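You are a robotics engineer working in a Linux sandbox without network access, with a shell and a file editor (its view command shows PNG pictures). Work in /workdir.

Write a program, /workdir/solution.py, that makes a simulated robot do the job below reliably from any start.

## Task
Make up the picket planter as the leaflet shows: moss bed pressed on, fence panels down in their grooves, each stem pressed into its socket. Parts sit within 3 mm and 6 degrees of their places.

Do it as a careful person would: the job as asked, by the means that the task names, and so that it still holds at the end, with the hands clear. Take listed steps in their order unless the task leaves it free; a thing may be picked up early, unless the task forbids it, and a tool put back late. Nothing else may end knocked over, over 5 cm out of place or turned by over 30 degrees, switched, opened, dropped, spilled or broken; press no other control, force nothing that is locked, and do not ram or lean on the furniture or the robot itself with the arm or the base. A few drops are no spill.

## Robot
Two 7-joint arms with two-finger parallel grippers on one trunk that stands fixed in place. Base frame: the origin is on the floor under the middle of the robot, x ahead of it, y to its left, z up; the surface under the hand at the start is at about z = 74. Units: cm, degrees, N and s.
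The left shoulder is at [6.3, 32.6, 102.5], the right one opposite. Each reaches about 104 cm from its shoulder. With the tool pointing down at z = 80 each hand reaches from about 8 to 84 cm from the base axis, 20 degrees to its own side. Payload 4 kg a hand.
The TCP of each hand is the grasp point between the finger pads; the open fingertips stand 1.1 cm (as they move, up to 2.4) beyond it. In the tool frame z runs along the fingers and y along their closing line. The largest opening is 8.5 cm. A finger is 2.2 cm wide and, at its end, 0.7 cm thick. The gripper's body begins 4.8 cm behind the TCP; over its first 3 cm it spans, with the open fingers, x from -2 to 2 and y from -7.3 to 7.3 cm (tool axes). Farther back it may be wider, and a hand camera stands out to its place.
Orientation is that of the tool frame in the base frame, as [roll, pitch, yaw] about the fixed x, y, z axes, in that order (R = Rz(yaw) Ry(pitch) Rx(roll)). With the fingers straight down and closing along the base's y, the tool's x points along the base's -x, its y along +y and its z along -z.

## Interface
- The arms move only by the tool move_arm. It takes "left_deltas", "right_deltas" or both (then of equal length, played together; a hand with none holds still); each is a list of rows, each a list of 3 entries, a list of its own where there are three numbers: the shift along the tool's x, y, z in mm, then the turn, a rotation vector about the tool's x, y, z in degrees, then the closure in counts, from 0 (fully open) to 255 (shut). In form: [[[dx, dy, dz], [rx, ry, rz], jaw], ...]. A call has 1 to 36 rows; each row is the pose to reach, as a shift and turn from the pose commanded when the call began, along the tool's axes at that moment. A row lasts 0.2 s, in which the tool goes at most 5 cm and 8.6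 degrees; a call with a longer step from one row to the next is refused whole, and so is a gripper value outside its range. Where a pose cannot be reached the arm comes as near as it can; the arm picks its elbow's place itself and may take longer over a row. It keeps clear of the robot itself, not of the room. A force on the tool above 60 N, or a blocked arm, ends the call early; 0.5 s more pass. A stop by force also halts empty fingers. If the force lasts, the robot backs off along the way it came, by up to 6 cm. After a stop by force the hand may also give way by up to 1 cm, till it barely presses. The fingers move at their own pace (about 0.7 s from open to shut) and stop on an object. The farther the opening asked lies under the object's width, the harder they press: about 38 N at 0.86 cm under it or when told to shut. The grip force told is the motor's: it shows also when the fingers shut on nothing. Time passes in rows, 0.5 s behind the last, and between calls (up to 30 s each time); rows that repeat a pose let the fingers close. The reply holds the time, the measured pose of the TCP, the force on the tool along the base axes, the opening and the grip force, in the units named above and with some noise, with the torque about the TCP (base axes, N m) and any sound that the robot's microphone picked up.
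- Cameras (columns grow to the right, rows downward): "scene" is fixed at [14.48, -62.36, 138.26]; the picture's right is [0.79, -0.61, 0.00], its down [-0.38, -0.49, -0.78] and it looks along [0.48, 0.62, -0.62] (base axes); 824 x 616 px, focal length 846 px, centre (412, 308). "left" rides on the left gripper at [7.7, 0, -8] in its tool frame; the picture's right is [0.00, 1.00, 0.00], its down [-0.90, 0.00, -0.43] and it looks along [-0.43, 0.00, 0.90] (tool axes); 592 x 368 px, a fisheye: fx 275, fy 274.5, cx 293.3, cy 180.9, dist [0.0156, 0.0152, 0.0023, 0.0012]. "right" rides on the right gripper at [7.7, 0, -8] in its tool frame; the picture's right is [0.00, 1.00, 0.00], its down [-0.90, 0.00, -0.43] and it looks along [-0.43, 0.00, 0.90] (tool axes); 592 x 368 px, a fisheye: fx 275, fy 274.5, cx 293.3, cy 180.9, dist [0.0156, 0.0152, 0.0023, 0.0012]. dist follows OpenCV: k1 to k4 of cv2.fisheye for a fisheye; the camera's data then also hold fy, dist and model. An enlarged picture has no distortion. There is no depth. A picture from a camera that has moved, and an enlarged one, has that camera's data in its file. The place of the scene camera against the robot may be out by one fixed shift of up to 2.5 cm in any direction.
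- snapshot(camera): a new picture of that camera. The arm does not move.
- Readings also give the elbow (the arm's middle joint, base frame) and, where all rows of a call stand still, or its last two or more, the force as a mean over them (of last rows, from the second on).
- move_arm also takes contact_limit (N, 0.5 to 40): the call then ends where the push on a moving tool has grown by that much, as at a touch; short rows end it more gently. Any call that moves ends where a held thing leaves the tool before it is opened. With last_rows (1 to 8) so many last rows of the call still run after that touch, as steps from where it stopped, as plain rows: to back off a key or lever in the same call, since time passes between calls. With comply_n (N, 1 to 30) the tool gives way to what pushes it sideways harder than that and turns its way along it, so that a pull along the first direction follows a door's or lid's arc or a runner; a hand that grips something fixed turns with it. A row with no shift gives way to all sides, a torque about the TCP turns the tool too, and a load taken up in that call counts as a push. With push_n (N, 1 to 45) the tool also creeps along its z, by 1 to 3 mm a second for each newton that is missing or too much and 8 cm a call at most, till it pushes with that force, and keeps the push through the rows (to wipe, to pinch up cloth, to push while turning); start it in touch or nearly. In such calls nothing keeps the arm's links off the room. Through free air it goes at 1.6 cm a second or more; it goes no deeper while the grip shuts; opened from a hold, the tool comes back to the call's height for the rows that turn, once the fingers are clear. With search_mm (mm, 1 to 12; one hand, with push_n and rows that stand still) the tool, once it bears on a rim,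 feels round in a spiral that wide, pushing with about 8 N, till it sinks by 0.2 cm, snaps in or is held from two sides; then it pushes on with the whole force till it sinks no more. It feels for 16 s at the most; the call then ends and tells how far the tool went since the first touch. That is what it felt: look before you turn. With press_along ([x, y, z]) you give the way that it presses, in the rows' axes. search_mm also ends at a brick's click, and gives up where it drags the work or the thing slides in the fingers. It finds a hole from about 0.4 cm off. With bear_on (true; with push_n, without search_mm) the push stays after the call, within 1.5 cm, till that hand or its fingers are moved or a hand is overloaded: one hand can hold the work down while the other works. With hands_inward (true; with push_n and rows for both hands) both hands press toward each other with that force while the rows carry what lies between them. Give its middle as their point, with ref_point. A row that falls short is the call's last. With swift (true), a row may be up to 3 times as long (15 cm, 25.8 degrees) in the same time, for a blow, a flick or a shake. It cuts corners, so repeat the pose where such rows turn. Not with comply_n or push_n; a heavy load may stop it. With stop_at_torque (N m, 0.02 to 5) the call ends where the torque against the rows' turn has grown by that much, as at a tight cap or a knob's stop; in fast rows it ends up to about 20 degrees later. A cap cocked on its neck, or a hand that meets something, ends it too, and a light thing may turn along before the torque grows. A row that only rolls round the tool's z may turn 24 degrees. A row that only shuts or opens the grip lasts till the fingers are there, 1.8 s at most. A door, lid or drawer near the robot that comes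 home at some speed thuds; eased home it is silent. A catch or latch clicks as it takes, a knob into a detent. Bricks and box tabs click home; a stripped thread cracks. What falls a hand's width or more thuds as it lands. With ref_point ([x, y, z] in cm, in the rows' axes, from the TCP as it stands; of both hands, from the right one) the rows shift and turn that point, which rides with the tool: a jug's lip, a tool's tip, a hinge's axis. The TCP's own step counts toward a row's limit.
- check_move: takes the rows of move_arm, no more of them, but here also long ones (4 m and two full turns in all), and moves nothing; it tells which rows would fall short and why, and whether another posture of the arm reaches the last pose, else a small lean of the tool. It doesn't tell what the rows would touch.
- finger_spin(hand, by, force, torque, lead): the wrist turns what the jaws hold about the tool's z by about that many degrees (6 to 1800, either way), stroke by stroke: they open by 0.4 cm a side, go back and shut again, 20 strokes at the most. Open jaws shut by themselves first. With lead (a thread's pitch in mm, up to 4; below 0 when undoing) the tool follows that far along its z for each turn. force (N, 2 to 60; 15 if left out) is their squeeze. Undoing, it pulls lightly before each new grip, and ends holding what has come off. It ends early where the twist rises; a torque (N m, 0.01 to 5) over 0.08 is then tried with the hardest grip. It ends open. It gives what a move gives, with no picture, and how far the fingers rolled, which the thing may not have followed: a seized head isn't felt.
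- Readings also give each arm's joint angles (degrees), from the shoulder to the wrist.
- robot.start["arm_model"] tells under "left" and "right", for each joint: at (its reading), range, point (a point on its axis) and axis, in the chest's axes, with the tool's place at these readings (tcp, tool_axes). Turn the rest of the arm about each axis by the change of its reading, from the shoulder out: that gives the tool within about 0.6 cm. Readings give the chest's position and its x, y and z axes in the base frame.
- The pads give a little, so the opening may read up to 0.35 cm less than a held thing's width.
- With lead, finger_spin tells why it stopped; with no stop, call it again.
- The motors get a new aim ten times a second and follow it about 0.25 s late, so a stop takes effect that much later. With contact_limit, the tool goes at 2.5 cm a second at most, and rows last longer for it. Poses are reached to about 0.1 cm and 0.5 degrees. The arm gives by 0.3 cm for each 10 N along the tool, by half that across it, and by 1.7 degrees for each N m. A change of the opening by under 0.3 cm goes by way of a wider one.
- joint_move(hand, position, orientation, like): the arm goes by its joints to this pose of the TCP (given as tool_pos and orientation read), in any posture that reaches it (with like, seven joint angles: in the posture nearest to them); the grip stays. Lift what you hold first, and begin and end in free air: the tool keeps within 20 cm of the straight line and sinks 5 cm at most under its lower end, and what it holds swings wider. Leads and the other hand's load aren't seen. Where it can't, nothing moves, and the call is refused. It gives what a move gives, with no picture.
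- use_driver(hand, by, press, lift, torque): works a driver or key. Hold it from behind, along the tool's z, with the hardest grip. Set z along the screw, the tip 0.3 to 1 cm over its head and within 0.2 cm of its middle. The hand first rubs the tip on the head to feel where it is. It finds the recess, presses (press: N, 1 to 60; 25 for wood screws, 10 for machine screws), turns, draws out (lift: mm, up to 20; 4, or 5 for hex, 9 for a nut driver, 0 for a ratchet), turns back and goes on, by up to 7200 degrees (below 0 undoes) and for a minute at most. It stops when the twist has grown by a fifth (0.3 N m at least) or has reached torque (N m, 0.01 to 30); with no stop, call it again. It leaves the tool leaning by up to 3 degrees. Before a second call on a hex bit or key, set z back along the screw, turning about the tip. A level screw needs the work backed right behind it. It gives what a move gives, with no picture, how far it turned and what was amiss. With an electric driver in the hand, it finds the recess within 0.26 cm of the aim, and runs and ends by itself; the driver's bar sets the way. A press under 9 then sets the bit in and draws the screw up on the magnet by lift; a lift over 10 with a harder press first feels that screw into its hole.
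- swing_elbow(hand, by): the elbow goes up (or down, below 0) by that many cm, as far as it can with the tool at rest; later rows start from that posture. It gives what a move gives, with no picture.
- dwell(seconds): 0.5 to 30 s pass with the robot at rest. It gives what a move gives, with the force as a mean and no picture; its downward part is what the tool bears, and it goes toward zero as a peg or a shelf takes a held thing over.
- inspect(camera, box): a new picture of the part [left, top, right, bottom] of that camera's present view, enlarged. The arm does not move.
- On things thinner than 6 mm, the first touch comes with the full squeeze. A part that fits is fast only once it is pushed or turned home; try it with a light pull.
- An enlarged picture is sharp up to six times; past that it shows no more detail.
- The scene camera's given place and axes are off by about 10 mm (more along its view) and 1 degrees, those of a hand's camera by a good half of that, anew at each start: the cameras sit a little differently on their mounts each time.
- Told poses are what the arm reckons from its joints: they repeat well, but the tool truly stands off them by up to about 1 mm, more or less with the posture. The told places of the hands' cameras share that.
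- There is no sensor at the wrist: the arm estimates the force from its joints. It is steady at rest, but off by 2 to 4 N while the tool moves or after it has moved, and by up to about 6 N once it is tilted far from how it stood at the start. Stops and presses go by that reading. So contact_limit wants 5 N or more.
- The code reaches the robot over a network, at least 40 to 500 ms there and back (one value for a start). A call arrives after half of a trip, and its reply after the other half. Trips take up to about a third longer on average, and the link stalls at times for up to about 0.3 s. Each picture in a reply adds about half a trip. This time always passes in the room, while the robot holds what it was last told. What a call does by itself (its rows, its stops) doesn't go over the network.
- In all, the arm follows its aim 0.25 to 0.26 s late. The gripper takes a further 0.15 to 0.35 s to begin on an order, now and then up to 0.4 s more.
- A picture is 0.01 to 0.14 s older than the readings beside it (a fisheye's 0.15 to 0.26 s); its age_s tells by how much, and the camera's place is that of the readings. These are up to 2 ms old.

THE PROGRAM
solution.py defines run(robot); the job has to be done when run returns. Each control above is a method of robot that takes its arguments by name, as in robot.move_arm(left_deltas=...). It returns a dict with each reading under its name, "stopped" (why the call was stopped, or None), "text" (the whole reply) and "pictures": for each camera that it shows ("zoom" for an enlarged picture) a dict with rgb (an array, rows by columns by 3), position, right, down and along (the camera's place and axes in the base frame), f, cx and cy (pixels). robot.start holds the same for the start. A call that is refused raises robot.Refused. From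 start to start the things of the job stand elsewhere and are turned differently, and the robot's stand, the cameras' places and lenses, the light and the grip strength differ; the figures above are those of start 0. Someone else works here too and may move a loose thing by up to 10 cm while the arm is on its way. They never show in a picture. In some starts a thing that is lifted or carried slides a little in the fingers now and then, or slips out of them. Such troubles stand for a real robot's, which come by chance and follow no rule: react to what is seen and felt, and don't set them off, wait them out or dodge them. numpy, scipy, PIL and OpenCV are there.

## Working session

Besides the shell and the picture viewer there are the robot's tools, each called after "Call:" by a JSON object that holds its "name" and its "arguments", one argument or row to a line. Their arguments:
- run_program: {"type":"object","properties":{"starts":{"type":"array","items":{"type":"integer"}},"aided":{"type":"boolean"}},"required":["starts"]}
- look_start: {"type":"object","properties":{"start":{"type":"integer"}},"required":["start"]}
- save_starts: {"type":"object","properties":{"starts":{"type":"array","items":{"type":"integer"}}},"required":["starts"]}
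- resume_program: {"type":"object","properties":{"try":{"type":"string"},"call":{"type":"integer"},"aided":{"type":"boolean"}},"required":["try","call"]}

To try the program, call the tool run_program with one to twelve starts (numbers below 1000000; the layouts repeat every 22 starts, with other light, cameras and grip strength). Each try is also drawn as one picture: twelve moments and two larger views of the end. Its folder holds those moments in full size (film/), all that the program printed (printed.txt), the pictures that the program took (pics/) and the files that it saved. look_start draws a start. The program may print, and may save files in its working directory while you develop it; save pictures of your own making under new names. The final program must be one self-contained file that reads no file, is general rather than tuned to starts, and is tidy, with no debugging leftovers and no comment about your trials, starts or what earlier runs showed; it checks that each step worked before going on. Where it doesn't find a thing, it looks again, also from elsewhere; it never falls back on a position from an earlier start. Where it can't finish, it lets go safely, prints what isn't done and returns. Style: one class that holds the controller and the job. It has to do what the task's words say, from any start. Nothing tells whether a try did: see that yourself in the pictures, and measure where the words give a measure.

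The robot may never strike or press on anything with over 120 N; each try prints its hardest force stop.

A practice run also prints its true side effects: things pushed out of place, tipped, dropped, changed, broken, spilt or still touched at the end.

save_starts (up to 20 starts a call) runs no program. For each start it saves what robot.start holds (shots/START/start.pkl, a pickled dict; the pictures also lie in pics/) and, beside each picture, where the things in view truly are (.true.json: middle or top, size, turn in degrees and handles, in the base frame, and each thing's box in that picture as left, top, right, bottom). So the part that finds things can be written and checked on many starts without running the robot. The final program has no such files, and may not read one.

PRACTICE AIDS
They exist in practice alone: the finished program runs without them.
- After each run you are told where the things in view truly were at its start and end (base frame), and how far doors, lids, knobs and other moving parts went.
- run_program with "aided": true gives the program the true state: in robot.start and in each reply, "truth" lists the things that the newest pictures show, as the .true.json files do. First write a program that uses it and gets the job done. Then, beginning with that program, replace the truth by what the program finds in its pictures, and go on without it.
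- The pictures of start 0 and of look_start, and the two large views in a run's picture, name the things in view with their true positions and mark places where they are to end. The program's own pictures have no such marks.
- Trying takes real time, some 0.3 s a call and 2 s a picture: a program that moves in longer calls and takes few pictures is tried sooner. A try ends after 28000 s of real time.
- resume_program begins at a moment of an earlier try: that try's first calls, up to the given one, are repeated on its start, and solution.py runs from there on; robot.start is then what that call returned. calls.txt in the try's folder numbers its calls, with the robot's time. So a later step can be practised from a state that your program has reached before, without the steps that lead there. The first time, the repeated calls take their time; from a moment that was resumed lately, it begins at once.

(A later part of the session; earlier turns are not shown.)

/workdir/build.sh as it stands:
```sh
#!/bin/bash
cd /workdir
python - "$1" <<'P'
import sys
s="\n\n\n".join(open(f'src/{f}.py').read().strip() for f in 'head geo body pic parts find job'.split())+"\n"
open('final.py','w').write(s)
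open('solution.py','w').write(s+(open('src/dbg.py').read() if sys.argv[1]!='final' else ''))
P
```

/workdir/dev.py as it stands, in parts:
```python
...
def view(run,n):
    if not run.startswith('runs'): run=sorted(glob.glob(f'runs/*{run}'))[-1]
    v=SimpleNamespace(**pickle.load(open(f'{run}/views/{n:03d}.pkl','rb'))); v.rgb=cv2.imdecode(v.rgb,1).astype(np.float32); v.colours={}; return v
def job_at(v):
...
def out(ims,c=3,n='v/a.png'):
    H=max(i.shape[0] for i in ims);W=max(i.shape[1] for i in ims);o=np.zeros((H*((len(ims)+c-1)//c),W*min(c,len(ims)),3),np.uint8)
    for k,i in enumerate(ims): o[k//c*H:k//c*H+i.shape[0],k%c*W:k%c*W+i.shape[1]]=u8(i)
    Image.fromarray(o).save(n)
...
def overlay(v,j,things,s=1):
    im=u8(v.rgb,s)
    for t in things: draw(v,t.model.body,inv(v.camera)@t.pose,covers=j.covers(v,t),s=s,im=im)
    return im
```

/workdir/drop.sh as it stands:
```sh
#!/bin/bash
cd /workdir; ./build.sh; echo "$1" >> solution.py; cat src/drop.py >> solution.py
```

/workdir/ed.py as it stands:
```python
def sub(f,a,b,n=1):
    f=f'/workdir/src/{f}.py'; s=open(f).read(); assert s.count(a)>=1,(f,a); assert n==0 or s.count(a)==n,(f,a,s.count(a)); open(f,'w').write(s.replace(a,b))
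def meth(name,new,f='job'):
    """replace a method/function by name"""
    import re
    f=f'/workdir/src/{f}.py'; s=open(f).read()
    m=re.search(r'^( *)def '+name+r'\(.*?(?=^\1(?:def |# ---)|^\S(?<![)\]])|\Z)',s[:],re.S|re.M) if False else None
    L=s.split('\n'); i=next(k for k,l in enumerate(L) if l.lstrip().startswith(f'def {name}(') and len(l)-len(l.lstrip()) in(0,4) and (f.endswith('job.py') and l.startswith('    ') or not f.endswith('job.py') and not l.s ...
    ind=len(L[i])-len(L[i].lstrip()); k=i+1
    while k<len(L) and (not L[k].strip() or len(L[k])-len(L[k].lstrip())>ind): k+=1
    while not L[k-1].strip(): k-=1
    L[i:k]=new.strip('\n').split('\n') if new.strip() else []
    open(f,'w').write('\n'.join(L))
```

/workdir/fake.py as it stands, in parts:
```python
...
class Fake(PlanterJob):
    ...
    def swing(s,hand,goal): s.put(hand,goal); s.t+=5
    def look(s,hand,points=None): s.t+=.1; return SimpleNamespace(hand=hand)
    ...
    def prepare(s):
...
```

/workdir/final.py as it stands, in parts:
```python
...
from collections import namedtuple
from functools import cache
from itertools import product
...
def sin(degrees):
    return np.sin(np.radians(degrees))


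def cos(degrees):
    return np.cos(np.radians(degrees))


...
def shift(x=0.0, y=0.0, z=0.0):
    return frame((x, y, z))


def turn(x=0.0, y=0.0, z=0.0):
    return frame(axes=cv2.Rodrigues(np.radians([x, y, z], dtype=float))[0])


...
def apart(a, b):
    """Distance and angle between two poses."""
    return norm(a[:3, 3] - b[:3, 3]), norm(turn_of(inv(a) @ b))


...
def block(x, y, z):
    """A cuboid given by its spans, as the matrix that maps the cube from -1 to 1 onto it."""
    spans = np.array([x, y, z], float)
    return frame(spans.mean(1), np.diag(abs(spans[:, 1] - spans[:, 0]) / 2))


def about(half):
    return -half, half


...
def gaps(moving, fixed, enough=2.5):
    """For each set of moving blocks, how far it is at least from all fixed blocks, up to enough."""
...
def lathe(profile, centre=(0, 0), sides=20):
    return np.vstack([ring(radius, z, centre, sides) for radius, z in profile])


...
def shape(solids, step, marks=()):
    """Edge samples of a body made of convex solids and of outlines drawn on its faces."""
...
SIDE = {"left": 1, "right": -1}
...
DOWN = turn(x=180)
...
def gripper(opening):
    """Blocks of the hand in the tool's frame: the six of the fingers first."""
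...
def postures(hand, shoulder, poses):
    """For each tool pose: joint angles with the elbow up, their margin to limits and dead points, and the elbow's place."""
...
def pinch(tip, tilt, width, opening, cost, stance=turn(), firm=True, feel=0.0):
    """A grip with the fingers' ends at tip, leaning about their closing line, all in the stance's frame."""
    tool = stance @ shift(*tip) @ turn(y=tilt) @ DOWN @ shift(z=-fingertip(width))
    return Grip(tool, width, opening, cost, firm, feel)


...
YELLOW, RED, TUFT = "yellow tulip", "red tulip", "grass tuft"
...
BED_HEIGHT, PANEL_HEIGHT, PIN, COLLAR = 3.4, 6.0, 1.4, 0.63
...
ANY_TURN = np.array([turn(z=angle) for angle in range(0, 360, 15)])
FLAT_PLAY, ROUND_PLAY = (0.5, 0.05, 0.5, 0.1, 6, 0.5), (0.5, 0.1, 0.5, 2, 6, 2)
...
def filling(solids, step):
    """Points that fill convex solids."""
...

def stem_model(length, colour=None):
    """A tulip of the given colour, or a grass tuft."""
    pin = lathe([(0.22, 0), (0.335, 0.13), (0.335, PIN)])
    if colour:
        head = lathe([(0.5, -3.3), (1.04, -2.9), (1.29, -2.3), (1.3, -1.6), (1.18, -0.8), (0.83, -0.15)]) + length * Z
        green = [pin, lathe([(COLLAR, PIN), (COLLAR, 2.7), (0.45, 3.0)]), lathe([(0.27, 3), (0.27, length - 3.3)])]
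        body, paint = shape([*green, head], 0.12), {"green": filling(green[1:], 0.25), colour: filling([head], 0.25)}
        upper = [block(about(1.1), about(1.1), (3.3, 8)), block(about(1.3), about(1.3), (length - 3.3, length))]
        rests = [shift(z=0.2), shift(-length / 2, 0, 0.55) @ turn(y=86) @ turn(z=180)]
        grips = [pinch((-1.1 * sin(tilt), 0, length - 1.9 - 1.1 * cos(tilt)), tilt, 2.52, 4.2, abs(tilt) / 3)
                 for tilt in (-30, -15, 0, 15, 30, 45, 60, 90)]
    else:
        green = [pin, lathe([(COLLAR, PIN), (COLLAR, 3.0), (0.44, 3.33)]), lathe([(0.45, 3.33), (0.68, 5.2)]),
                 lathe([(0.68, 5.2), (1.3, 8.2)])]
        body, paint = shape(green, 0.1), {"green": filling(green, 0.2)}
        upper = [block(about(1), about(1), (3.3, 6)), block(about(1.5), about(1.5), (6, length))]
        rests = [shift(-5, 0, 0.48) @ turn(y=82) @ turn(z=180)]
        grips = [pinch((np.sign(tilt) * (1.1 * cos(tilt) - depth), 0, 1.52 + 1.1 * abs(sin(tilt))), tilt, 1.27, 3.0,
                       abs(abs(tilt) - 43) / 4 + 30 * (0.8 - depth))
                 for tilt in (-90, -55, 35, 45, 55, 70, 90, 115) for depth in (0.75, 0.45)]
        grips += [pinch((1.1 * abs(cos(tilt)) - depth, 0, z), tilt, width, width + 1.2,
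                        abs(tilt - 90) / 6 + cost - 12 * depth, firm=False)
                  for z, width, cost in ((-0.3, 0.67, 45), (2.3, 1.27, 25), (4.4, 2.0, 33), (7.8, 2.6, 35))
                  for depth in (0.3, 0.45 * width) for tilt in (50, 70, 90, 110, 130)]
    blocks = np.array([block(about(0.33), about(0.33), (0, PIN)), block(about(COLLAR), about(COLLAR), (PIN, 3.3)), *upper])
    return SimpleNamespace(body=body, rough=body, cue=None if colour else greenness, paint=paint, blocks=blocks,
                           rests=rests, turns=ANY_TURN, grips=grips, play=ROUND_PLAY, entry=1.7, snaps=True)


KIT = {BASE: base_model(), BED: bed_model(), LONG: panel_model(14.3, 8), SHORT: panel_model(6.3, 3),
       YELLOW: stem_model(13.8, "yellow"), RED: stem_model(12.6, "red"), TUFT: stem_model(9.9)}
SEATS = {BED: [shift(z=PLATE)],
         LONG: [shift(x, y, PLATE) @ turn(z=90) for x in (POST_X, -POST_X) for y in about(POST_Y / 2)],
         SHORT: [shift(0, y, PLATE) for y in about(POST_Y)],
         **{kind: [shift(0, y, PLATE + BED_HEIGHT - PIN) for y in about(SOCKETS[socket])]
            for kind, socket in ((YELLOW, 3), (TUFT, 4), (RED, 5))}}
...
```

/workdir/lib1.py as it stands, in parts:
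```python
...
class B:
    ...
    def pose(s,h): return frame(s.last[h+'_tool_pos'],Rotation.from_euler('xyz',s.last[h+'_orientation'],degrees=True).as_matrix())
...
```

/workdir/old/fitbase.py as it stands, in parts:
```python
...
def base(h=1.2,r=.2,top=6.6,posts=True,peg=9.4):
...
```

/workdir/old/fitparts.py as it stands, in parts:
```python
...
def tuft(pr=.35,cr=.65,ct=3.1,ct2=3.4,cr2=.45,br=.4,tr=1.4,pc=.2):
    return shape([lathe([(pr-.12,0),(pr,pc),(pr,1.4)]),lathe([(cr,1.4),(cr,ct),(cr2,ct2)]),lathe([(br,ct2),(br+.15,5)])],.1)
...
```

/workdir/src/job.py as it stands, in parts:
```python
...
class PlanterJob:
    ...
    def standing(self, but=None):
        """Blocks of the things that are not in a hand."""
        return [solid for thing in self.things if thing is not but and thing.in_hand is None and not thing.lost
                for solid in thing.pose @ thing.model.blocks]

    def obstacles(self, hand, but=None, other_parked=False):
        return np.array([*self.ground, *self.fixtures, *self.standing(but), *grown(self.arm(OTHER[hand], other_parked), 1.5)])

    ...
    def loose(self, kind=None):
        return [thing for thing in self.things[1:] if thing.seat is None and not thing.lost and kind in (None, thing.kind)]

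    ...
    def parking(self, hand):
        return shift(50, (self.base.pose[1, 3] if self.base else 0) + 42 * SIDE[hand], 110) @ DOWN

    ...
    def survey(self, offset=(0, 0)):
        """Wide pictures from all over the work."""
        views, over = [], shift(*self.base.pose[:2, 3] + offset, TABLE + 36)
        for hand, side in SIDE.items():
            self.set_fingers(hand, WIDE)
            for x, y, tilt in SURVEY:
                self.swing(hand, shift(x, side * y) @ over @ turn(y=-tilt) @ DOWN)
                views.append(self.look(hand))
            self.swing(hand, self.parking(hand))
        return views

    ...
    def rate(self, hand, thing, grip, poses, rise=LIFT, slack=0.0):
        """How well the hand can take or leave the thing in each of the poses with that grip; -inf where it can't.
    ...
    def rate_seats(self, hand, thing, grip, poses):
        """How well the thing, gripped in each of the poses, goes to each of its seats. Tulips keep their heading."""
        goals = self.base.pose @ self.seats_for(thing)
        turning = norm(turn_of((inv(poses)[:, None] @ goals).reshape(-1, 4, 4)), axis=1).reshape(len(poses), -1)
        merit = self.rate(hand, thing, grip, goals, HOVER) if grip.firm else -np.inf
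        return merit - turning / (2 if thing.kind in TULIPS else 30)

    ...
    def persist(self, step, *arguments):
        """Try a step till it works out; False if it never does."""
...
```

```bash
cd /workdir && cat fake.py fall.py | head -120; cat > t14.py <<'P'
from dev import *
v=view('020_start77',120); j=job_at(v); th=j.loose(YELLOW)[0]
takes=th.model.turns
for hand in SIDE:
  for g in th.model.grips:
    r=j.rate(hand,th,g,th.pose@takes); s=j.rate_seats(hand,th,g,th.pose@takes).max()
    tools=th.pose@takes@g.tool; k=tools[:,2,2].argmin()
    ob=j.obstacles(hand,th,True); bl=gripper(g.opening)
    print(hand,g.cost,r.max(),round(s,1),'z',tools[k,:3,2],'margin',postures(hand,j.shoulder[hand],tools[k:k+1])[1],'tips',gaps(tools[k:k+1,None]@np.array([*bl[:4]]),ob),gaps(tools[k:k+1,None]@gripper(g.width)[:2],ob),'body',gaps(tools[k:k+1,None]@bl[4:],ob))
out([overlay(v,j,[th])],1)
P
python t14.py
```

```text
from dev import *
class Fake(PlanterJob):
    def __init__(s,n,verbose=False,seed=0):
        s.verbose=verbose; T=truth(n); s.t=0; s.calls=0; s.notes=[]; s.rng=np.random.default_rng(n+100*seed)
        start=pickle.load(open('shots/0/start.pkl','rb'))
        class R: pass
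        r=R(); r.start=start; r.Refused=KeyError; super().__init__(r); s.readings=dict(start); s.readings['stopped']=None; s.T=T; s.n=n; s.seed=seed
    def put(s,hand,pose):
        q,m,e=postures(hand,s.shoulder[hand],pose[None]); R=s.readings
        R[hand+'_tool_pos']=pose[:3,3].copy(); R[hand+'_orientation']=Rotation.from_matrix(pose[:3,:3]).as_euler('xyz',degrees=True); R[hand+'_elbow']=e[0]; R[hand+'_joint angles']=q[0]
        w=s.opening[hand]
        if w==SHUT: w=s.held[hand].grip.width if s.held[hand] else s.want
        R[hand+'_gripper_width']=w; R['text']='heard: snap'; s.take_readings(R); return m[0]
    want=0
    def command(s,hand,steps,**o):
        d=norm(np.diff(np.r_[[[0,0,0]],np.array(steps)[:,:3,3]],axis=0),axis=1)
        s.t+=(np.maximum(d/2.5,.2).sum() if o else .2*len(steps))+.65; s.calls+=1
        assert len(steps)<=36 and d.max()<5
        s.put(hand,s.tool(hand)@steps[-1])
    def swing(s,hand,goal): s.put(hand,goal); s.t+=5
    def look(s,hand,points=None): s.t+=.1; return SimpleNamespace(hand=hand)
    def fit_thing(s,thing,views,guesses,spread,*a,**k): return thing.pose,np.ones(len(views))
    def measure(s,hand,seat,leeway): s.t+=1; return s.base.pose@seat
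    def press(s,hand,goal,force): s.move(hand,s.bring(hand,goal)); s.t+=5
    def grasp(s,thing,w):
        s.want=w.grip.width; s.notes.append(f"{thing.kind[0]}{w.hand[0].upper()}{w.merit:.0f}")
        if s.verbose: g=thing.pose@w.take@w.grip.tool; print(round(s.t),thing.kind,thing.pose[:3,3],w.hand,round(w.merit),g[:3,2],'w',w.grip.width,'cost',w.grip.cost)
        super().grasp(thing,w)
    def lay_down(s,hand): s.notes[-1]+='*'; super().lay_down(hand)
    def find_again(s,views):
        for t in s.things: t.lost=False
    def shove(s,t):
        r=super().shove(t); s.notes.append(f'shove{int(r)}'); return r
    def follow_base(s,views): pass
    def pass_on(s,hand): s.notes[-1]+='>'; super().pass_on(hand)
    def survey(s,*a): s.t+=70
    def aim_camera(s,hand,points,sides,*a,**k):
        super().aim_camera(hand,points,sides,*a,**k); eye=(s.tool(hand)@CAMERA)[:3,3]; d=eye-points.mean(0)
        h=screened(points,eye,np.array([*s.fixtures,*s.standing(a[0] if a else None),*s.arm(OTHER[hand],empty=True)])).mean()
        if s.verbose: print('    aim',hand[0],unit(d),round(norm(d)),'side',round((np.array(sides)@unit(d)).max(),2),'hidden',round(h,2))
        if s.held[OTHER[hand]]: s.notes[-1]+=f"({(np.array(sides)@unit(d)).max()*10:.0f},{h*10:.0f})"
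    def prepare(s):
        seen=[]; L=None
        b=[t for t in s.T if t['name']=='planter base'][0]['centre']; B=shift(b[0],b[1],75.2)
        s.base=new_thing(BASE,B); s.things=[s.base]
        for t in s.T:
            c=np.array(t['centre']); nm=t['name']
            if any(nm==a and norm(c-p)<1 for a,p in seen): continue
            seen.append((nm,c))
            if 'leaflet' in nm: L=shift(c[0],c[1],74)@turn(z=t['yaw']+90)@shift(-9.65)
            elif nm==BED: s.things.append(new_thing(BED,shift(c[0],c[1],75.2)@turn(z=(t['yaw']+180)%180-90)))
            elif 'panel' in nm: s.things.append(new_thing(LONG if 'long' in nm else SHORT,shift(c[0],c[1],75.2)))
            elif 'tulip' in nm: s.things.append(new_thing(nm,shift(c[0],c[1],75.4)))
            elif nm==TUFT: s.things.append(new_thing(nm,shift(*c)@turn(z=t['yaw']-90)@turn(y=t['tilt'])@turn(z=180)@shift(z=-4.95)))
        if L is None: L=B@shift(s.rng.uniform(27,30),s.rng.uniform(-5,12),-1.2)@turn(z=s.rng.uniform(-8,8))
        s.board=B@shift(4); s.set_room(L) if hasattr(s,'set_room') else None
        s.ground=[block((0,150),about(150),(0,TABLE)),s.board@BOARD_TOP]
        LF=pickle.load(open('LF.pkl','rb')).get(s.n%22); s.leaflet=LF[s.seed%len(LF)] if LF else L@turn(y=LEAFLET_LEAN)
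        s.fixtures=[s.leaflet@block((-.5,5),about(21.7),(0,31))]+[shift(*s.board[:2,3])@block(about(80),(70*side,90*side),(0,200)) for side in(-1,1)]
        s.fixtures+=[B@shift(x,-31)@block(about(1.3),about(8.6),(0,1.6)) for x in(6,-4.5)]+[t.pose@block(about(1.9),about(1.15),(0,1.6)) for t in s.things if t.kind in(LONG,SHORT)]
        for h in SIDE: s.put(h,s.parking(h))
        s.t=130
    def advance(s,*a):
        try: super().advance(*a)
        except RuntimeError as e:
            s.notes.append(f'[{e}]')
            if s.verbose: import traceback; traceback.print_exc()
            raise
def one(n):
    import io,contextlib
    t=time.time(); j=Fake(n)
    try:
        with contextlib.redirect_stdout(io.StringIO()): j.run()
    except RuntimeError as e: j.notes.append(f'<<{e}>>')
    return f"{n} {len(j.placed())} t={j.t:.0f} cpu={time.time()-t:.0f} "+' '.join(j.notes)
if __name__=='__main__':
    if len(sys.argv)>1: j=Fake(int(sys.argv[1]),True); j.run(); print(j.t,j.notes)
    else:
        from multiprocessing import Pool
        for l in Pool(2).imap(one,range(22)): print(l,flush=True)
from fake import *
def fallen(j,th,rng):
    obs=np.array([*j.fixtures,*j.standing(th),*j.ground]); obs=grown(obs,-.02)
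    while True:
        P=th.pose@shift(rng.uniform(-1.5,1.5),rng.uniform(-4,4),.16)@turn(z=rng.normal(0,7))
        g=lambda P:gaps((P@th.model.blocks)[None],obs)[0]
        if g(P)<0: P=shift(z=1.6)@P
        if g(P)<0: continue
        s=rng.choice([-1,1]); a=0
        while a<120 and g(P@turn(x=s*(a+1)))>0: a+=1
        if 8<a<93: return P@turn(x=s*a),a*s
def one(k):
    import io,contextlib
    t=time.time(); j=Fake(k%22); rng=np.random.default_rng(k); kind=LONG if k%4 else SHORT; n=rng.integers(0,4 if kind==LONG else 2)
    with contextlib.redirect_stdout(io.StringIO()):
        j.prepare()
        for kk in SEATS:
            L=sorted(j.loose(kk),key=lambda t:apart(t.pose,j.base.pose)[0])
            if kk==kind: L=L[:n]
            for th,seat in zip(L,SEATS[kk]): th.seat=seat; th.pose=j.base.pose@seat
            if kk==kind: break
        th=min(j.loose(kind),key=lambda t:apart(t.pose,j.base.pose)[0]); p0=th.pose; th.pose,a=fallen(j,th,rng); info=f'{kind[0]}{n} tilt {a} d {(th.pose-p0)[:3,3]}'
        for _ in range(8):
            if th.seat is not None or not j.persist(j.advance): break
    return f"{k} {'ok' if th.seat is not None else 'FAIL'} {info} cpu={time.time()-t:.0f} "+' '.join(j.notes)
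if __name__=='__main__':
    from multiprocessing import Pool
    for l in Pool(2).imap(one,eval(sys.argv[1])): print(l[:200],flush=True)
left 10.0 -inf -6.2 z [ 0.82  0.13 -0.55] margin [-20.] tips [-0.71] [-0.12] body [-1.49]
left 5.0 -inf -6.2 z [ 0.94  0.15 -0.32] margin [-20.] tips [-0.67] [0.02] body [-3.69]
left 0.0 -inf -6.2 z [ 0.99  0.15 -0.06] margin [-20.] tips [-1.05] [-0.83] body [-4.05]
left 5.0 -inf -6.2 z [ 0.94  0.15 -0.32] margin [-20.] tips [-0.67] [0.02] body [-1.36]
left 10.0 -inf -6.2 z [ 0.82  0.13 -0.55] margin [-20.] tips [-0.71] [-0.12] body [1.47]
left 15.0 -inf -6.2 z [ 0.65  0.1  -0.75] margin [-20.] tips [-0.73] [-0.14] body [2.47]
left 20.0 -inf -6.2 z [ 0.44  0.07 -0.9 ] margin [-20.] tips [-0.74] [-0.06] body [2.5]
left 30.0 -inf -inf z [-0.06 -0.01 -1.  ] margin [-20.] tips [-0.78] [0.24] body [-2.5]
right 10.0 -inf -6.2 z [ 0.82  0.13 -0.55] margin [-2.77] tips [-0.71] [-0.12] body [-1.49]
right 5.0 -inf -6.2 z [ 0.94  0.15 -0.32] margin [-0.54] tips [-0.67] [0.02] body [-3.69]
right 0.0 -inf -6.2 z [ 0.99  0.15 -0.06] margin [9.07] tips [-1.05] [-0.83] body [-4.05]
right 5.0 -inf -6.2 z [ 0.94  0.15 -0.32] margin [-0.54] tips [-0.67] [0.02] body [-1.36]
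right 10.0 -inf -6.2 z [ 0.82  0.13 -0.55] margin [-2.77] tips [-0.71] [-0.12] body [1.47]
right 15.0 -inf -6.2 z [ 0.65  0.1  -0.75] margin [3.63] tips [-0.73] [-0.14] body [2.47]
right 20.0 -inf -inf z [ 0.44  0.07 -0.9 ] margin [15.6] tips [-0.74] [-0.06] body [2.5]
right 30.0 -inf -inf z [-0.06 -0.01 -1.  ] margin [40.] tips [-0.78] [0.24] body [2.5]
```

View /workdir/v/a.png

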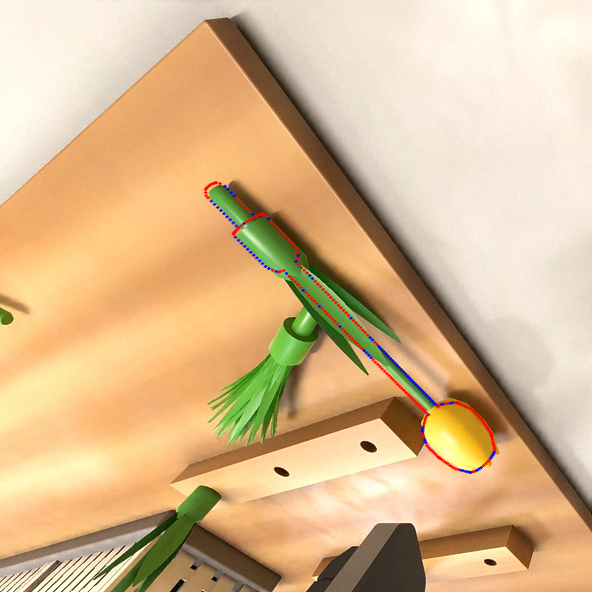

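```bash
cd /workdir && python - <<'P'
from ed import *
meth('stem_model','''
def stem_model(length, colour=None):
    """A tulip of the given colour, or a grass tuft. A tulip is best held by its head, a tuft by its collar."""
    pin = lathe([(0.22, 0), (0.335, 0.13), (0.335, PIN)])
    grips = [pinch((np.sign(tilt) * (1.1 * cos(tilt) - depth), 0, 1.52 + 1.1 * abs(sin(tilt))), tilt, 1.27, 3.0,
                   abs(abs(tilt) - 43) / 4 + 30 * (0.8 - depth))
             for tilt in (-90, -55, 35, 45, 55, 70, 90, 115) for depth in (0.75, 0.45)]
    holds = [(-0.3, 0.67, 45), (2.3, 1.27, 25)]
    if colour:
        head = lathe([(0.5, -3.3), (1.04, -2.9), (1.29, -2.3), (1.3, -1.6), (1.18, -0.8), (0.83, -0.15)]) + length * Z
        green = [pin, lathe([(COLLAR, PIN), (COLLAR, 2.7), (0.45, 3.0)]), lathe([(0.27, 3), (0.27, length - 3.3)])]
        body, paint = shape([*green, head], 0.12), {"green": filling(green[1:], 0.25), colour: filling([head], 0.25)}
        upper = [block(about(1.1), about(1.1), (3.3, 8)), block(about(1.3), about(1.3), (length - 3.3, length))]
        rests = [shift(z=0.2), shift(-length / 2, 0, 0.55) @ turn(y=86) @ turn(z=180)]
        grips += [pinch((-1.1 * sin(tilt), 0, length - 1.9 - 1.1 * cos(tilt)), tilt, 2.52, 4.2, abs(tilt) / 3 - 40)
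                  for tilt in (-30, -15, 0, 15, 30, 45, 60, 90)]
        holds += [(length - 4.8, 0.54, 30), (length - 1.7, 2.52, 25)]
    else:
        green = [pin, lathe([(COLLAR, PIN), (COLLAR, 3.0), (0.44, 3.33)]), lathe([(0.45, 3.33), (0.68, 5.2)]),
                 lathe([(0.68, 5.2), (1.3, 8.2)])]
        body, paint = shape(green, 0.1), {"green": filling(green, 0.2)}
        upper = [block(about(1), about(1), (3.3, 6)), block(about(1.5), about(1.5), (6, length))]
        rests = [shift(-5, 0, 0.48) @ turn(y=82) @ turn(z=180)]
        holds += [(4.4, 2.0, 33), (7.8, 2.6, 35)]
    grips += [pinch((1.1 * abs(cos(tilt)) - depth, 0, z), tilt, width, width + 1.2,
                    abs(tilt - 90) / 6 + cost - 12 * depth, firm=False)
              for z, width, cost in holds for depth in (0.3, 0.45 * width) for tilt in (50, 70, 90, 110, 130)]
    blocks = np.array([block(about(0.33), about(0.33), (0, PIN)), block(about(COLLAR), about(COLLAR), (PIN, 3.3)), *upper])
    return SimpleNamespace(body=body, rough=body, cue=None if colour else greenness, paint=paint, blocks=blocks,
                           rests=rests, turns=ANY_TURN, grips=grips, play=ROUND_PLAY, entry=1.7, snaps=True)
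''','parts')
sub('job','''                self.swing(hand, shift(x, side * y) @ over @ turn(y=-tilt) @ DOWN)
                views.append(self.look(hand))
            self.swing(hand, self.parking(hand))
''','''                with suppress(self.robot.Refused):
                    self.swing(hand, shift(x, side * y) @ over @ turn(y=-tilt) @ DOWN)
                    views.append(self.look(hand))
            self.swing(hand, self.parking(hand))
''')
sub('head','from functools','from contextlib import suppress\nfrom functools')
P
sed -i 's/r.Refused=KeyError/r.Refused=KeyError/' fake.py
cat > fall2.py <<'P'
from fake import *
def fallen(j,th,rng,centre):
    obs=np.array([*j.fixtures,*j.standing(th),*j.ground]); L=13.8 if th.kind==YELLOW else 12.6 if th.kind==RED else 9.9
    bl=np.array([block(about(.3),about(.3),(0,L)),block(about(.5),about(.5),(1.4,3)),block(about(1.05),about(1.05),(L-3,L-.6))])
    g=lambda P:gaps((P@bl)[None],obs)[0]
    while True:
        P=shift(*centre[:2]+rng.normal(0,1.5,2),95)@turn(z=rng.uniform(0,360))
        while gaps((P@bl[:1])[None],obs)[0]>.35: P=shift(z=-.1)@P
        a=0
        while a<130 and g(P@turn(y=a+1))>0: a+=1
        if 50<a<115: return P@turn(y=a)@turn(z=180),a
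def one(k):
    import io,contextlib
    t=time.time(); j=Fake(k%22); rng=np.random.default_rng(k); kind=(YELLOW,RED,TUFT)[k%3]; n=rng.integers(0,2); atseat=kind==TUFT or rng.random()<.3
    with contextlib.redirect_stdout(io.StringIO()):
        j.prepare()
        for kk in SEATS:
            L=sorted(j.loose(kk),key=lambda t:apart(t.pose,j.base.pose)[0])
            if kk==kind: L=L[:n]
            for th,seat in zip(L,SEATS[kk]): th.seat=seat; th.pose=j.base.pose@seat
            if kk==kind: break
        th=min(j.loose(kind),key=lambda t:apart(t.pose,j.base.pose)[0]); p0=th.pose; th.pose,a=fallen(j,th,rng,(j.base.pose@SEATS[kind][n] if atseat else p0)[:3,3]); info=f'{kind[0]}{n} {"seat" if atseat else "hold"} tilt {a} at {(inv(j.base.pose)@th.pose)[:3,3].round()} {th.pose[:3,2]}'
        for _ in range(6):
            if th.seat is not None or not j.persist(j.advance): break
    return f"{k} {'ok' if th.seat is not None else 'FAIL'} {info} cpu={time.time()-t:.0f} "+' '.join(j.notes)
if __name__=='__main__':
    from multiprocessing import Pool
    for l in Pool(2).imap(one,eval(sys.argv[1])): print(l[:170],flush=True)
P
time OMP_NUM_THREADS=1 python fall2.py "range(45)"
```

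```text
0 ok y1 seat tilt 65 at [1. 3. 5.] [ 0.35 -0.84  0.42] cpu=3 yR76(10,0)
1 ok r0 hold tilt 64 at [  6. -26.   2.] [-0.34  0.83  0.44] cpu=3 rR62(10,0)
2 ok g1 seat tilt 61 at [-1.  6.  5.] [0.73 0.48 0.48] cpu=3 gL56(8,0)
3 ok y1 seat tilt 70 at [-2.  2.  5.] [-0.2   0.92  0.34] cpu=9 yL68 [the left hand has no free way](10,0)
4 ok r1 hold tilt 81 at [ -5. -32.   2.] [0.45 0.88 0.16] cpu=4 rR31(10,0)
5 ok g1 seat tilt 62 at [-2.  7.  5.] [-0.2   0.86  0.47] cpu=5 gL107* gL56(8,0)
6 ok y0 hold tilt 68 at [  2. -31.   0.] [-0.42 -0.82  0.37] cpu=6 yR69 [the right hand has no free way](10,0)
7 ok r1 hold tilt 81 at [ -5. -32.   2.] [-0.31  0.94  0.16] cpu=3 rL60(10,0)
8 ok g1 seat tilt 90 at [-3.  7.  8.] [-0.92  0.38  0.  ] cpu=3 gL56(8,0)
9 ok y0 seat tilt 59 at [-1. -2.  5.] [ 0.75 -0.42  0.52] cpu=3 yR69(10,0)
10 ok r1 seat tilt 64 at [ 0. 13.  5.] [ 0.49 -0.75  0.44] cpu=2 rR82(10,0)
11 ok g0 seat tilt 57 at [-0. -8.  5.] [0.76 0.36 0.54] cpu=8 gR110* gR56(9,2)
12 ok y1 hold tilt 81 at [ -6. -38.   2.] [0.74 0.65 0.16] cpu=4 yR16(10,0)
13 ok r1 hold tilt 85 at [ -3. -31.   2.] [0.88 0.46 0.09] cpu=8 rR41(10,0)
14 ok g0 seat tilt 62 at [-1. -9.  5.] [ 0.56 -0.68  0.47] cpu=3 gR54(8,0)
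15 ok y1 hold tilt 81 at [ -7. -39.   0.] [-0.89 -0.43  0.16] cpu=4 yR60(10,0)
16 ok r1 hold tilt 81 at [ -3. -29.   2.] [-0.71 -0.68  0.16] cpu=4 rR68(10,0)
17 ok g1 seat tilt 62 at [1. 6. 5.] [-0.6   0.65  0.47] cpu=2 gL55(8,0)
18 ok y1 hold tilt 85 at [ -3. -39.   2.] [ 0.98 -0.19  0.09] cpu=3 yR41(10,0)
19 ok r1 hold tilt 81 at [ -4. -32.   2.] [-0.37  0.92  0.16] cpu=3 rR61(10,0)
20 ok g1 seat tilt 63 at [2. 9. 5.] [-0.88 -0.13  0.45] cpu=6 gL114* gL56(8,0)
21 ok y0 hold tilt 81 at [  5. -32.   2.] [0.75 0.64 0.16] cpu=2 yL52(9,0)
22 ok r1 seat tilt 52 at [-1. 11.  5.] [-0.62 -0.49  0.62] cpu=4 rL88(9,0)
23 ok g0 seat tilt 55 at [ 0. -7.  5.] [0.62 0.54 0.57] cpu=7 gR103* gR56(8,0)
24 ok y0 hold tilt 54 at [  4. -31.   2.] [-0.74 -0.32  0.59] cpu=12 yR114(10,0) yL74 [the left hand has no free way](10,0)
25 ok r1 seat tilt 81 at [-1.  8. 14.] [0.99 0.01 0.16] cpu=3 rL39(10,0)
26 ok g1 seat tilt 81 at [-5.  9.  2.] [-0.23 -0.96  0.16] cpu=6 gL104* gL56(8,0)
27 ok y0 hold tilt 93 at [  7. -33.   2.] [ 0.91 -0.42 -0.05] cpu=2 yR37(10,0)
28 ok r1 hold tilt 81 at [ -5. -32.   2.] [0.94 0.31 0.16] cpu=3 rR45(10,0)
29 ok g1 seat tilt 67 at [0. 7. 5.] [-0.09  0.92  0.39] cpu=3 gL52(8,0)
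30 ok y0 hold tilt 81 at [  5. -31.   2.] [ 0.2  -0.97  0.16] cpu=3 yR53(10,0)
31 ok r1 seat tilt 58 at [ 2. 11.  5.] [0.21 0.82 0.53] cpu=3 rL85(10,0)
32 ok g1 seat tilt 67 at [1. 7. 5.] [-0.41  0.83  0.39] cpu=2 gL52(8,0)
33 FAIL y1 hold tilt 81 at [ -4. -37.   2.] [-0.84 -0.52  0.16] cpu=35 [no yellow tulip can be taken] [no yellow tulip can be taken] [no yellow tulip can be taken] [no ye
34 ok r0 hold tilt 52 at [ 10. -24.   0.] [-0.78  0.08  0.62] cpu=3 rL88(10,0)
35 ok g0 seat tilt 65 at [ 2. -7.  5.] [-0.87  0.26  0.42] cpu=6 gL102* gL56(8,0)
36 ok y0 hold tilt 81 at [  6. -31.   2.] [-0.4  -0.9   0.16] cpu=2 yR53(9,0)
37 ok r0 hold tilt 90 at [  7. -28.   2.] [0.92 0.39 0.  ] cpu=2 rR26(10,0)
38 ok g0 seat tilt 90 at [-3. -9.  8.] [-0.99 -0.14  0.  ] cpu=26 gR116* gL56(8,0) gL123* gR58(9,2)
39 ok y1 hold tilt 81 at [ -4. -39.   2.] [-0.87 -0.47  0.16] cpu=3 yR28(10,0)
40 ok r1 hold tilt 81 at [ -6. -30.   2.] [-0.36 -0.92  0.16] cpu=2 rR55(10,0)
41 ok g1 seat tilt 62 at [0. 7. 5.] [ 0.41 -0.78  0.47] cpu=7 gL93* gL56(8,0)
42 ok y0 hold tilt 90 at [  7. -30.   2.] [0.83 0.56 0.  ] cpu=3 yR30(10,0)
43 ok r1 seat tilt 60 at [-1. 14.  5.] [ 0.83 -0.24  0.5 ] cpu=2 rL63(10,0)
44 ok g1 seat tilt 54 at [1. 8. 5.] [0.42 0.69 0.59] cpu=6 gR108* gL56(8,0)/workdir/src/job.py:124: UserWarning: Gimbal lock detected. Setting third angle to zero since it is not possible to uniquely determine all angles.
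  self.command(hand, inv(self.tool(hand)) @ [*path, *[path[-1]] * 3], **options)
/workdir/src/job.py:132: UserWarning: Gimbal lock detected. Setting third angle to zero since it is not possible to uniquely determine all angles.
  self.command(hand, [np.eye(4)] * 4)
/workdir/src/job.py:124: UserWarning: Gimbal lock detected. Setting third angle to zero since it is not possible to uniquely determine all angles.
  self.command(hand, inv(self.tool(hand)) @ [*path, *[path[-1]] * 3], **options)
/workdir/src/job.py:132: UserWarning: Gimbal lock detected. Setting third angle to zero since it is not possible to uniquely determine all angles.
  self.command(hand, [np.eye(4)] * 4)

real	1m59.730s
user	3m49.279s
sys	0m2.008s
```

```bash
cd /workdir && ./drop.sh "ONLY=tuple(SEATS); DROPS=(BED,SHORT,YELLOW,TUFT,RED); PLOW=.7" && python -c "import solution"
```

```text
(no output)
```

Call:
{"name": "run_program", "arguments": {
  "starts": [76,78,81],
  "aided": true
}}

```text
start 76: the program ran to its end; ended at 2162 s after 974 calls; force stops 0; side effects: none; picture: runs/021_start76/film.png
truly, at the start (base frame, cm): long fence panel middle [48.0, 45.5, 78.1], turned 0.0 degrees; long fence panel middle [48.0, 41.3, 78.1], turned 0.0 degrees; long fence panel middle [48.0, 37.1, 78.1], turned 0.0 degrees; long fence panel middle [48.0, 32.9, 78.1], turned 0.0 degrees; short fence panel middle [48.0, 28.7, 78.1], turned 0.0 degrees; short fence panel middle [48.0, 24.5, 78.1], turned 0.0 degrees; moss bed middle [59.7, 31.7, 76.9], turned 92.0 degrees; red tulip middle [53.0, -19.5, 81.7], turned -90.0 degrees; grass tuft middle [62.4, -31.9, 76.3], turned 150.0 degrees; yellow tulip middle [53.0, -26.0, 82.3], turned -90.0 degrees; yellow tulip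 middle [42.5, -32.5, 82.3], turned -90.0 degrees; grass tuft middle [37.1, 4.5, 76.3], turned 155.0 degrees; red tulip middle [42.5, -26.0, 81.7], turned -90.0 degrees; planter base middle [47.0, 5.0, 79.0], turned -90.0 degrees; planter kit board middle [51.0, 5.0, 75.4], turned -90.0 degrees; planter leaflet middle [86.0, 8.7, 87.3], turned -79.0 degrees
truly, at the end (base frame, cm): long fence panel middle [42.4, 12.7, 79.7], turned 89.0 degrees; long fence panel middle [42.2, -2.6, 79.7], turned 89.0 degrees; long fence panel middle [49.6, 12.5, 79.7], turned 89.0 degrees; long fence panel middle [49.3, -2.6, 79.7], turned 89.0 degrees; short fence panel middle [45.6, -10.2, 79.7], turned 179.0 degrees; short fence panel middle [45.7, -5.3, 80.4], turned -2.0 degrees; moss bed middle [45.9, 5.0, 78.5], turned 89.0 degrees; red tulip middle [53.0, -19.5, 81.7], turned -90.0 degrees; grass tuft middle [78.4, -33.9, 75.1], turned -180.0 degrees; yellow tulip middle [53.0, -26.0, 82.3], turned -90.0 degrees; yellow tulip middle [42.5, -32.5, 82.3], turned -90.0 degrees; grass tuft middle [37.2, 4.5, 76.3], turned 155.0 degrees; red tulip middle [42.5, -26.0, 81.7], turned -90.0 degrees
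Setback: the moss bed was dropped for practice.
Setback: the moss bed was missed by the fingers.
Setback: the moss bed did not go home.
Setback: the short panel was dropped for practice.
Setback: the short panel was dropped for practice.
Setback: the short panel was missed by the fingers.
Setback: the short panel is not where it was seen.
Setback: no short panel can be taken.
Setback: no short panel can be taken.
Setback: no short panel can be taken.
Setback: the short panel is not where it was seen.
Setback: no short panel can be taken.
Not done: 1 x short panel, 2 x yellow tulip, 2 x grass tuft, 2 x red tulip

start 78: the program ran to its end; ended at 1587 s after 844 calls; force stops 0; side effects: none; picture: runs/021_start78/film.png
truly, at the start (base frame, cm): long fence panel middle [58.0, 30.5, 78.1], turned 0.0 degrees; long fence panel middle [58.0, 26.3, 78.1], turned 0.0 degrees; long fence panel middle [58.0, 22.1, 78.1], turned 0.0 degrees; long fence panel middle [58.0, 17.9, 78.1], turned 0.0 degrees; short fence panel middle [58.0, 13.7, 78.1], turned 0.0 degrees; short fence panel middle [58.0, 9.5, 78.1], turned 0.0 degrees; moss bed middle [72.4, -12.7, 76.9], turned -108.0 degrees; red tulip middle [63.0, -34.5, 81.7], turned -90.0 degrees; grass tuft middle [50.2, -30.8, 76.3], turned -59.0 degrees; yellow tulip middle [63.0, -41.0, 82.3], turned -90.0 degrees; yellow tulip middle [52.5, -47.5, 82.3], turned -90.0 degrees; grass tuft middle [48.1, -18.5, 76.3], turned 146.0 degrees; red tulip middle [52.5, -41.0, 81.7], turned -90.0 degrees; planter base middle [57.0, -10.0, 79.0], turned -90.0 degrees; planter kit board middle [61.0, -10.0, 75.4], turned -90.0 degrees
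truly, at the end (base frame, cm): long fence panel middle [53.4, -17.6, 79.7], turned 90.0 degrees; long fence panel middle [53.4, -2.4, 79.7], turned 90.0 degrees; long fence panel middle [60.6, -17.6, 79.7], turned 90.0 degrees; long fence panel middle [60.6, -2.4, 79.7], turned -90.0 degrees; short fence panel middle [57.0, 5.2, 79.7], turned 0.0 degrees; short fence panel middle [57.0, -25.2, 79.7], turned 0.0 degrees; moss bed middle [57.0, -10.0, 78.5], turned -90.0 degrees; red tulip middle [63.0, -34.5, 81.7], turned -89.0 degrees; grass tuft middle [50.2, -30.8, 76.3], turned -59.0 degrees; yellow tulip middle [57.1, -7.5, 85.7], turned -154.0 degrees; yellow tulip middle [55.5, -40.4, 76.2], turned 170.0 degrees; grass tuft middle [48.1, -18.5, 76.3], turned 146.0 degrees; red tulip middle [52.5, -41.0, 81.7], turned -90.0 degrees
Setback: the moss bed was dropped for practice.
Setback: the long panel is not where it was seen.
Setback: the short panel was dropped for practice.
Setback: the short panel was dropped for practice.
Setback: the yellow tulip was dropped for practice.
Setback: the yellow tulip was dropped for practice.
Setback: no yellow tulip can be taken.
Setback: no yellow tulip can be taken.
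Setback: no yellow tulip can be taken.
Setback: no yellow tulip can be taken.
Setback: no yellow tulip can be taken.
Not done: 1 x yellow tulip, 2 x grass tuft, 2 x red tulip

start 81: the program ran to its end; ended at 3327 s after 1455 calls; force stops 0; side effects: none; picture: runs/021_start81/film.png
truly, at the start (base frame, cm): long fence panel middle [48.0, 30.5, 78.1], turned 0.0 degrees; long fence panel middle [48.0, 26.3, 78.1], turned 0.0 degrees; long fence panel middle [48.0, 22.1, 78.1], turned 0.0 degrees; long fence panel middle [48.0, 17.9, 78.1], turned 0.0 degrees; short fence panel middle [48.0, 13.7, 78.1], turned 0.0 degrees; short fence panel middle [48.0, 9.5, 78.1], turned 0.0 degrees; moss bed middle [61.8, 2.6, 76.9], turned -92.0 degrees; red tulip middle [53.0, -34.5, 81.7], turned -90.0 degrees; grass tuft middle [62.3, -28.3, 76.3], turned -99.0 degrees; yellow tulip middle [53.0, -41.0, 82.3], turned -90.0 degrees; yellow tulip middle [42.5, -47.5, 82.3], turned -90.0 degrees; grass tuft middle [35.6, -40.0, 76.0], turned 111.0 degrees; red tulip middle [42.5, -41.0, 81.7], turned -90.0 degrees; planter base middle [47.0, -10.0, 79.0], turned -90.0 degrees; planter kit board middle [51.0, -10.0, 75.4], turned -90.0 degrees
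truly, at the end (base frame, cm): long fence panel middle [43.4, -2.4, 79.7], turned 90.0 degrees; long fence panel middle [43.4, -17.6, 79.7], turned 90.0 degrees; long fence panel middle [50.6, -2.4, 79.7], turned 90.0 degrees; long fence panel middle [50.7, -17.6, 79.7], turned 90.0 degrees; short fence panel middle [47.0, -25.2, 79.7], turned -180.0 degrees; short fence panel middle [47.0, 5.2, 79.7], turned -180.0 degrees; moss bed middle [47.0, -10.0, 78.5], turned -90.0 degrees; red tulip middle [45.6, -27.7, 76.2], turned 90.0 degrees; grass tuft middle [47.1, -3.0, 83.8], turned -29.0 degrees; yellow tulip middle [47.1, -12.3, 85.7], turned 39.0 degrees; yellow tulip middle [47.0, -7.6, 85.7], turned -107.0 degrees; grass tuft middle [47.1, -17.0, 83.8], turned -178.0 degrees; red tulip middle [47.0, -21.7, 85.1], turned -68.0 degrees
Setback: the moss bed was dropped for practice.
Setback: the short panel was dropped for practice.
Setback: the short panel was dropped for practice.
Setback: the yellow tulip was dropped for practice.
Setback: the planter base could not be made out.
Setback: the yellow tulip was dropped for practice.
Setback: the grass tuft was dropped for practice.
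Setback: the grass tuft was dropped for practice.
Setback: the grass tuft has turned in the fingers.
Setback: the grass tuft slipped out of the fingers.
Setback: the red tulip was dropped for practice.
Setback: the red tulip is not where it was seen.
Setback: the red tulip was dropped for practice.
Setback: no red tulip can be taken.
Setback: no red tulip can be taken.
Setback: the planter base could not be made out.
Setback: no red tulip can be taken.
Setback: no red tulip can be taken.
Setback: no red tulip can be taken.
Not done: 1 x red tulip
```

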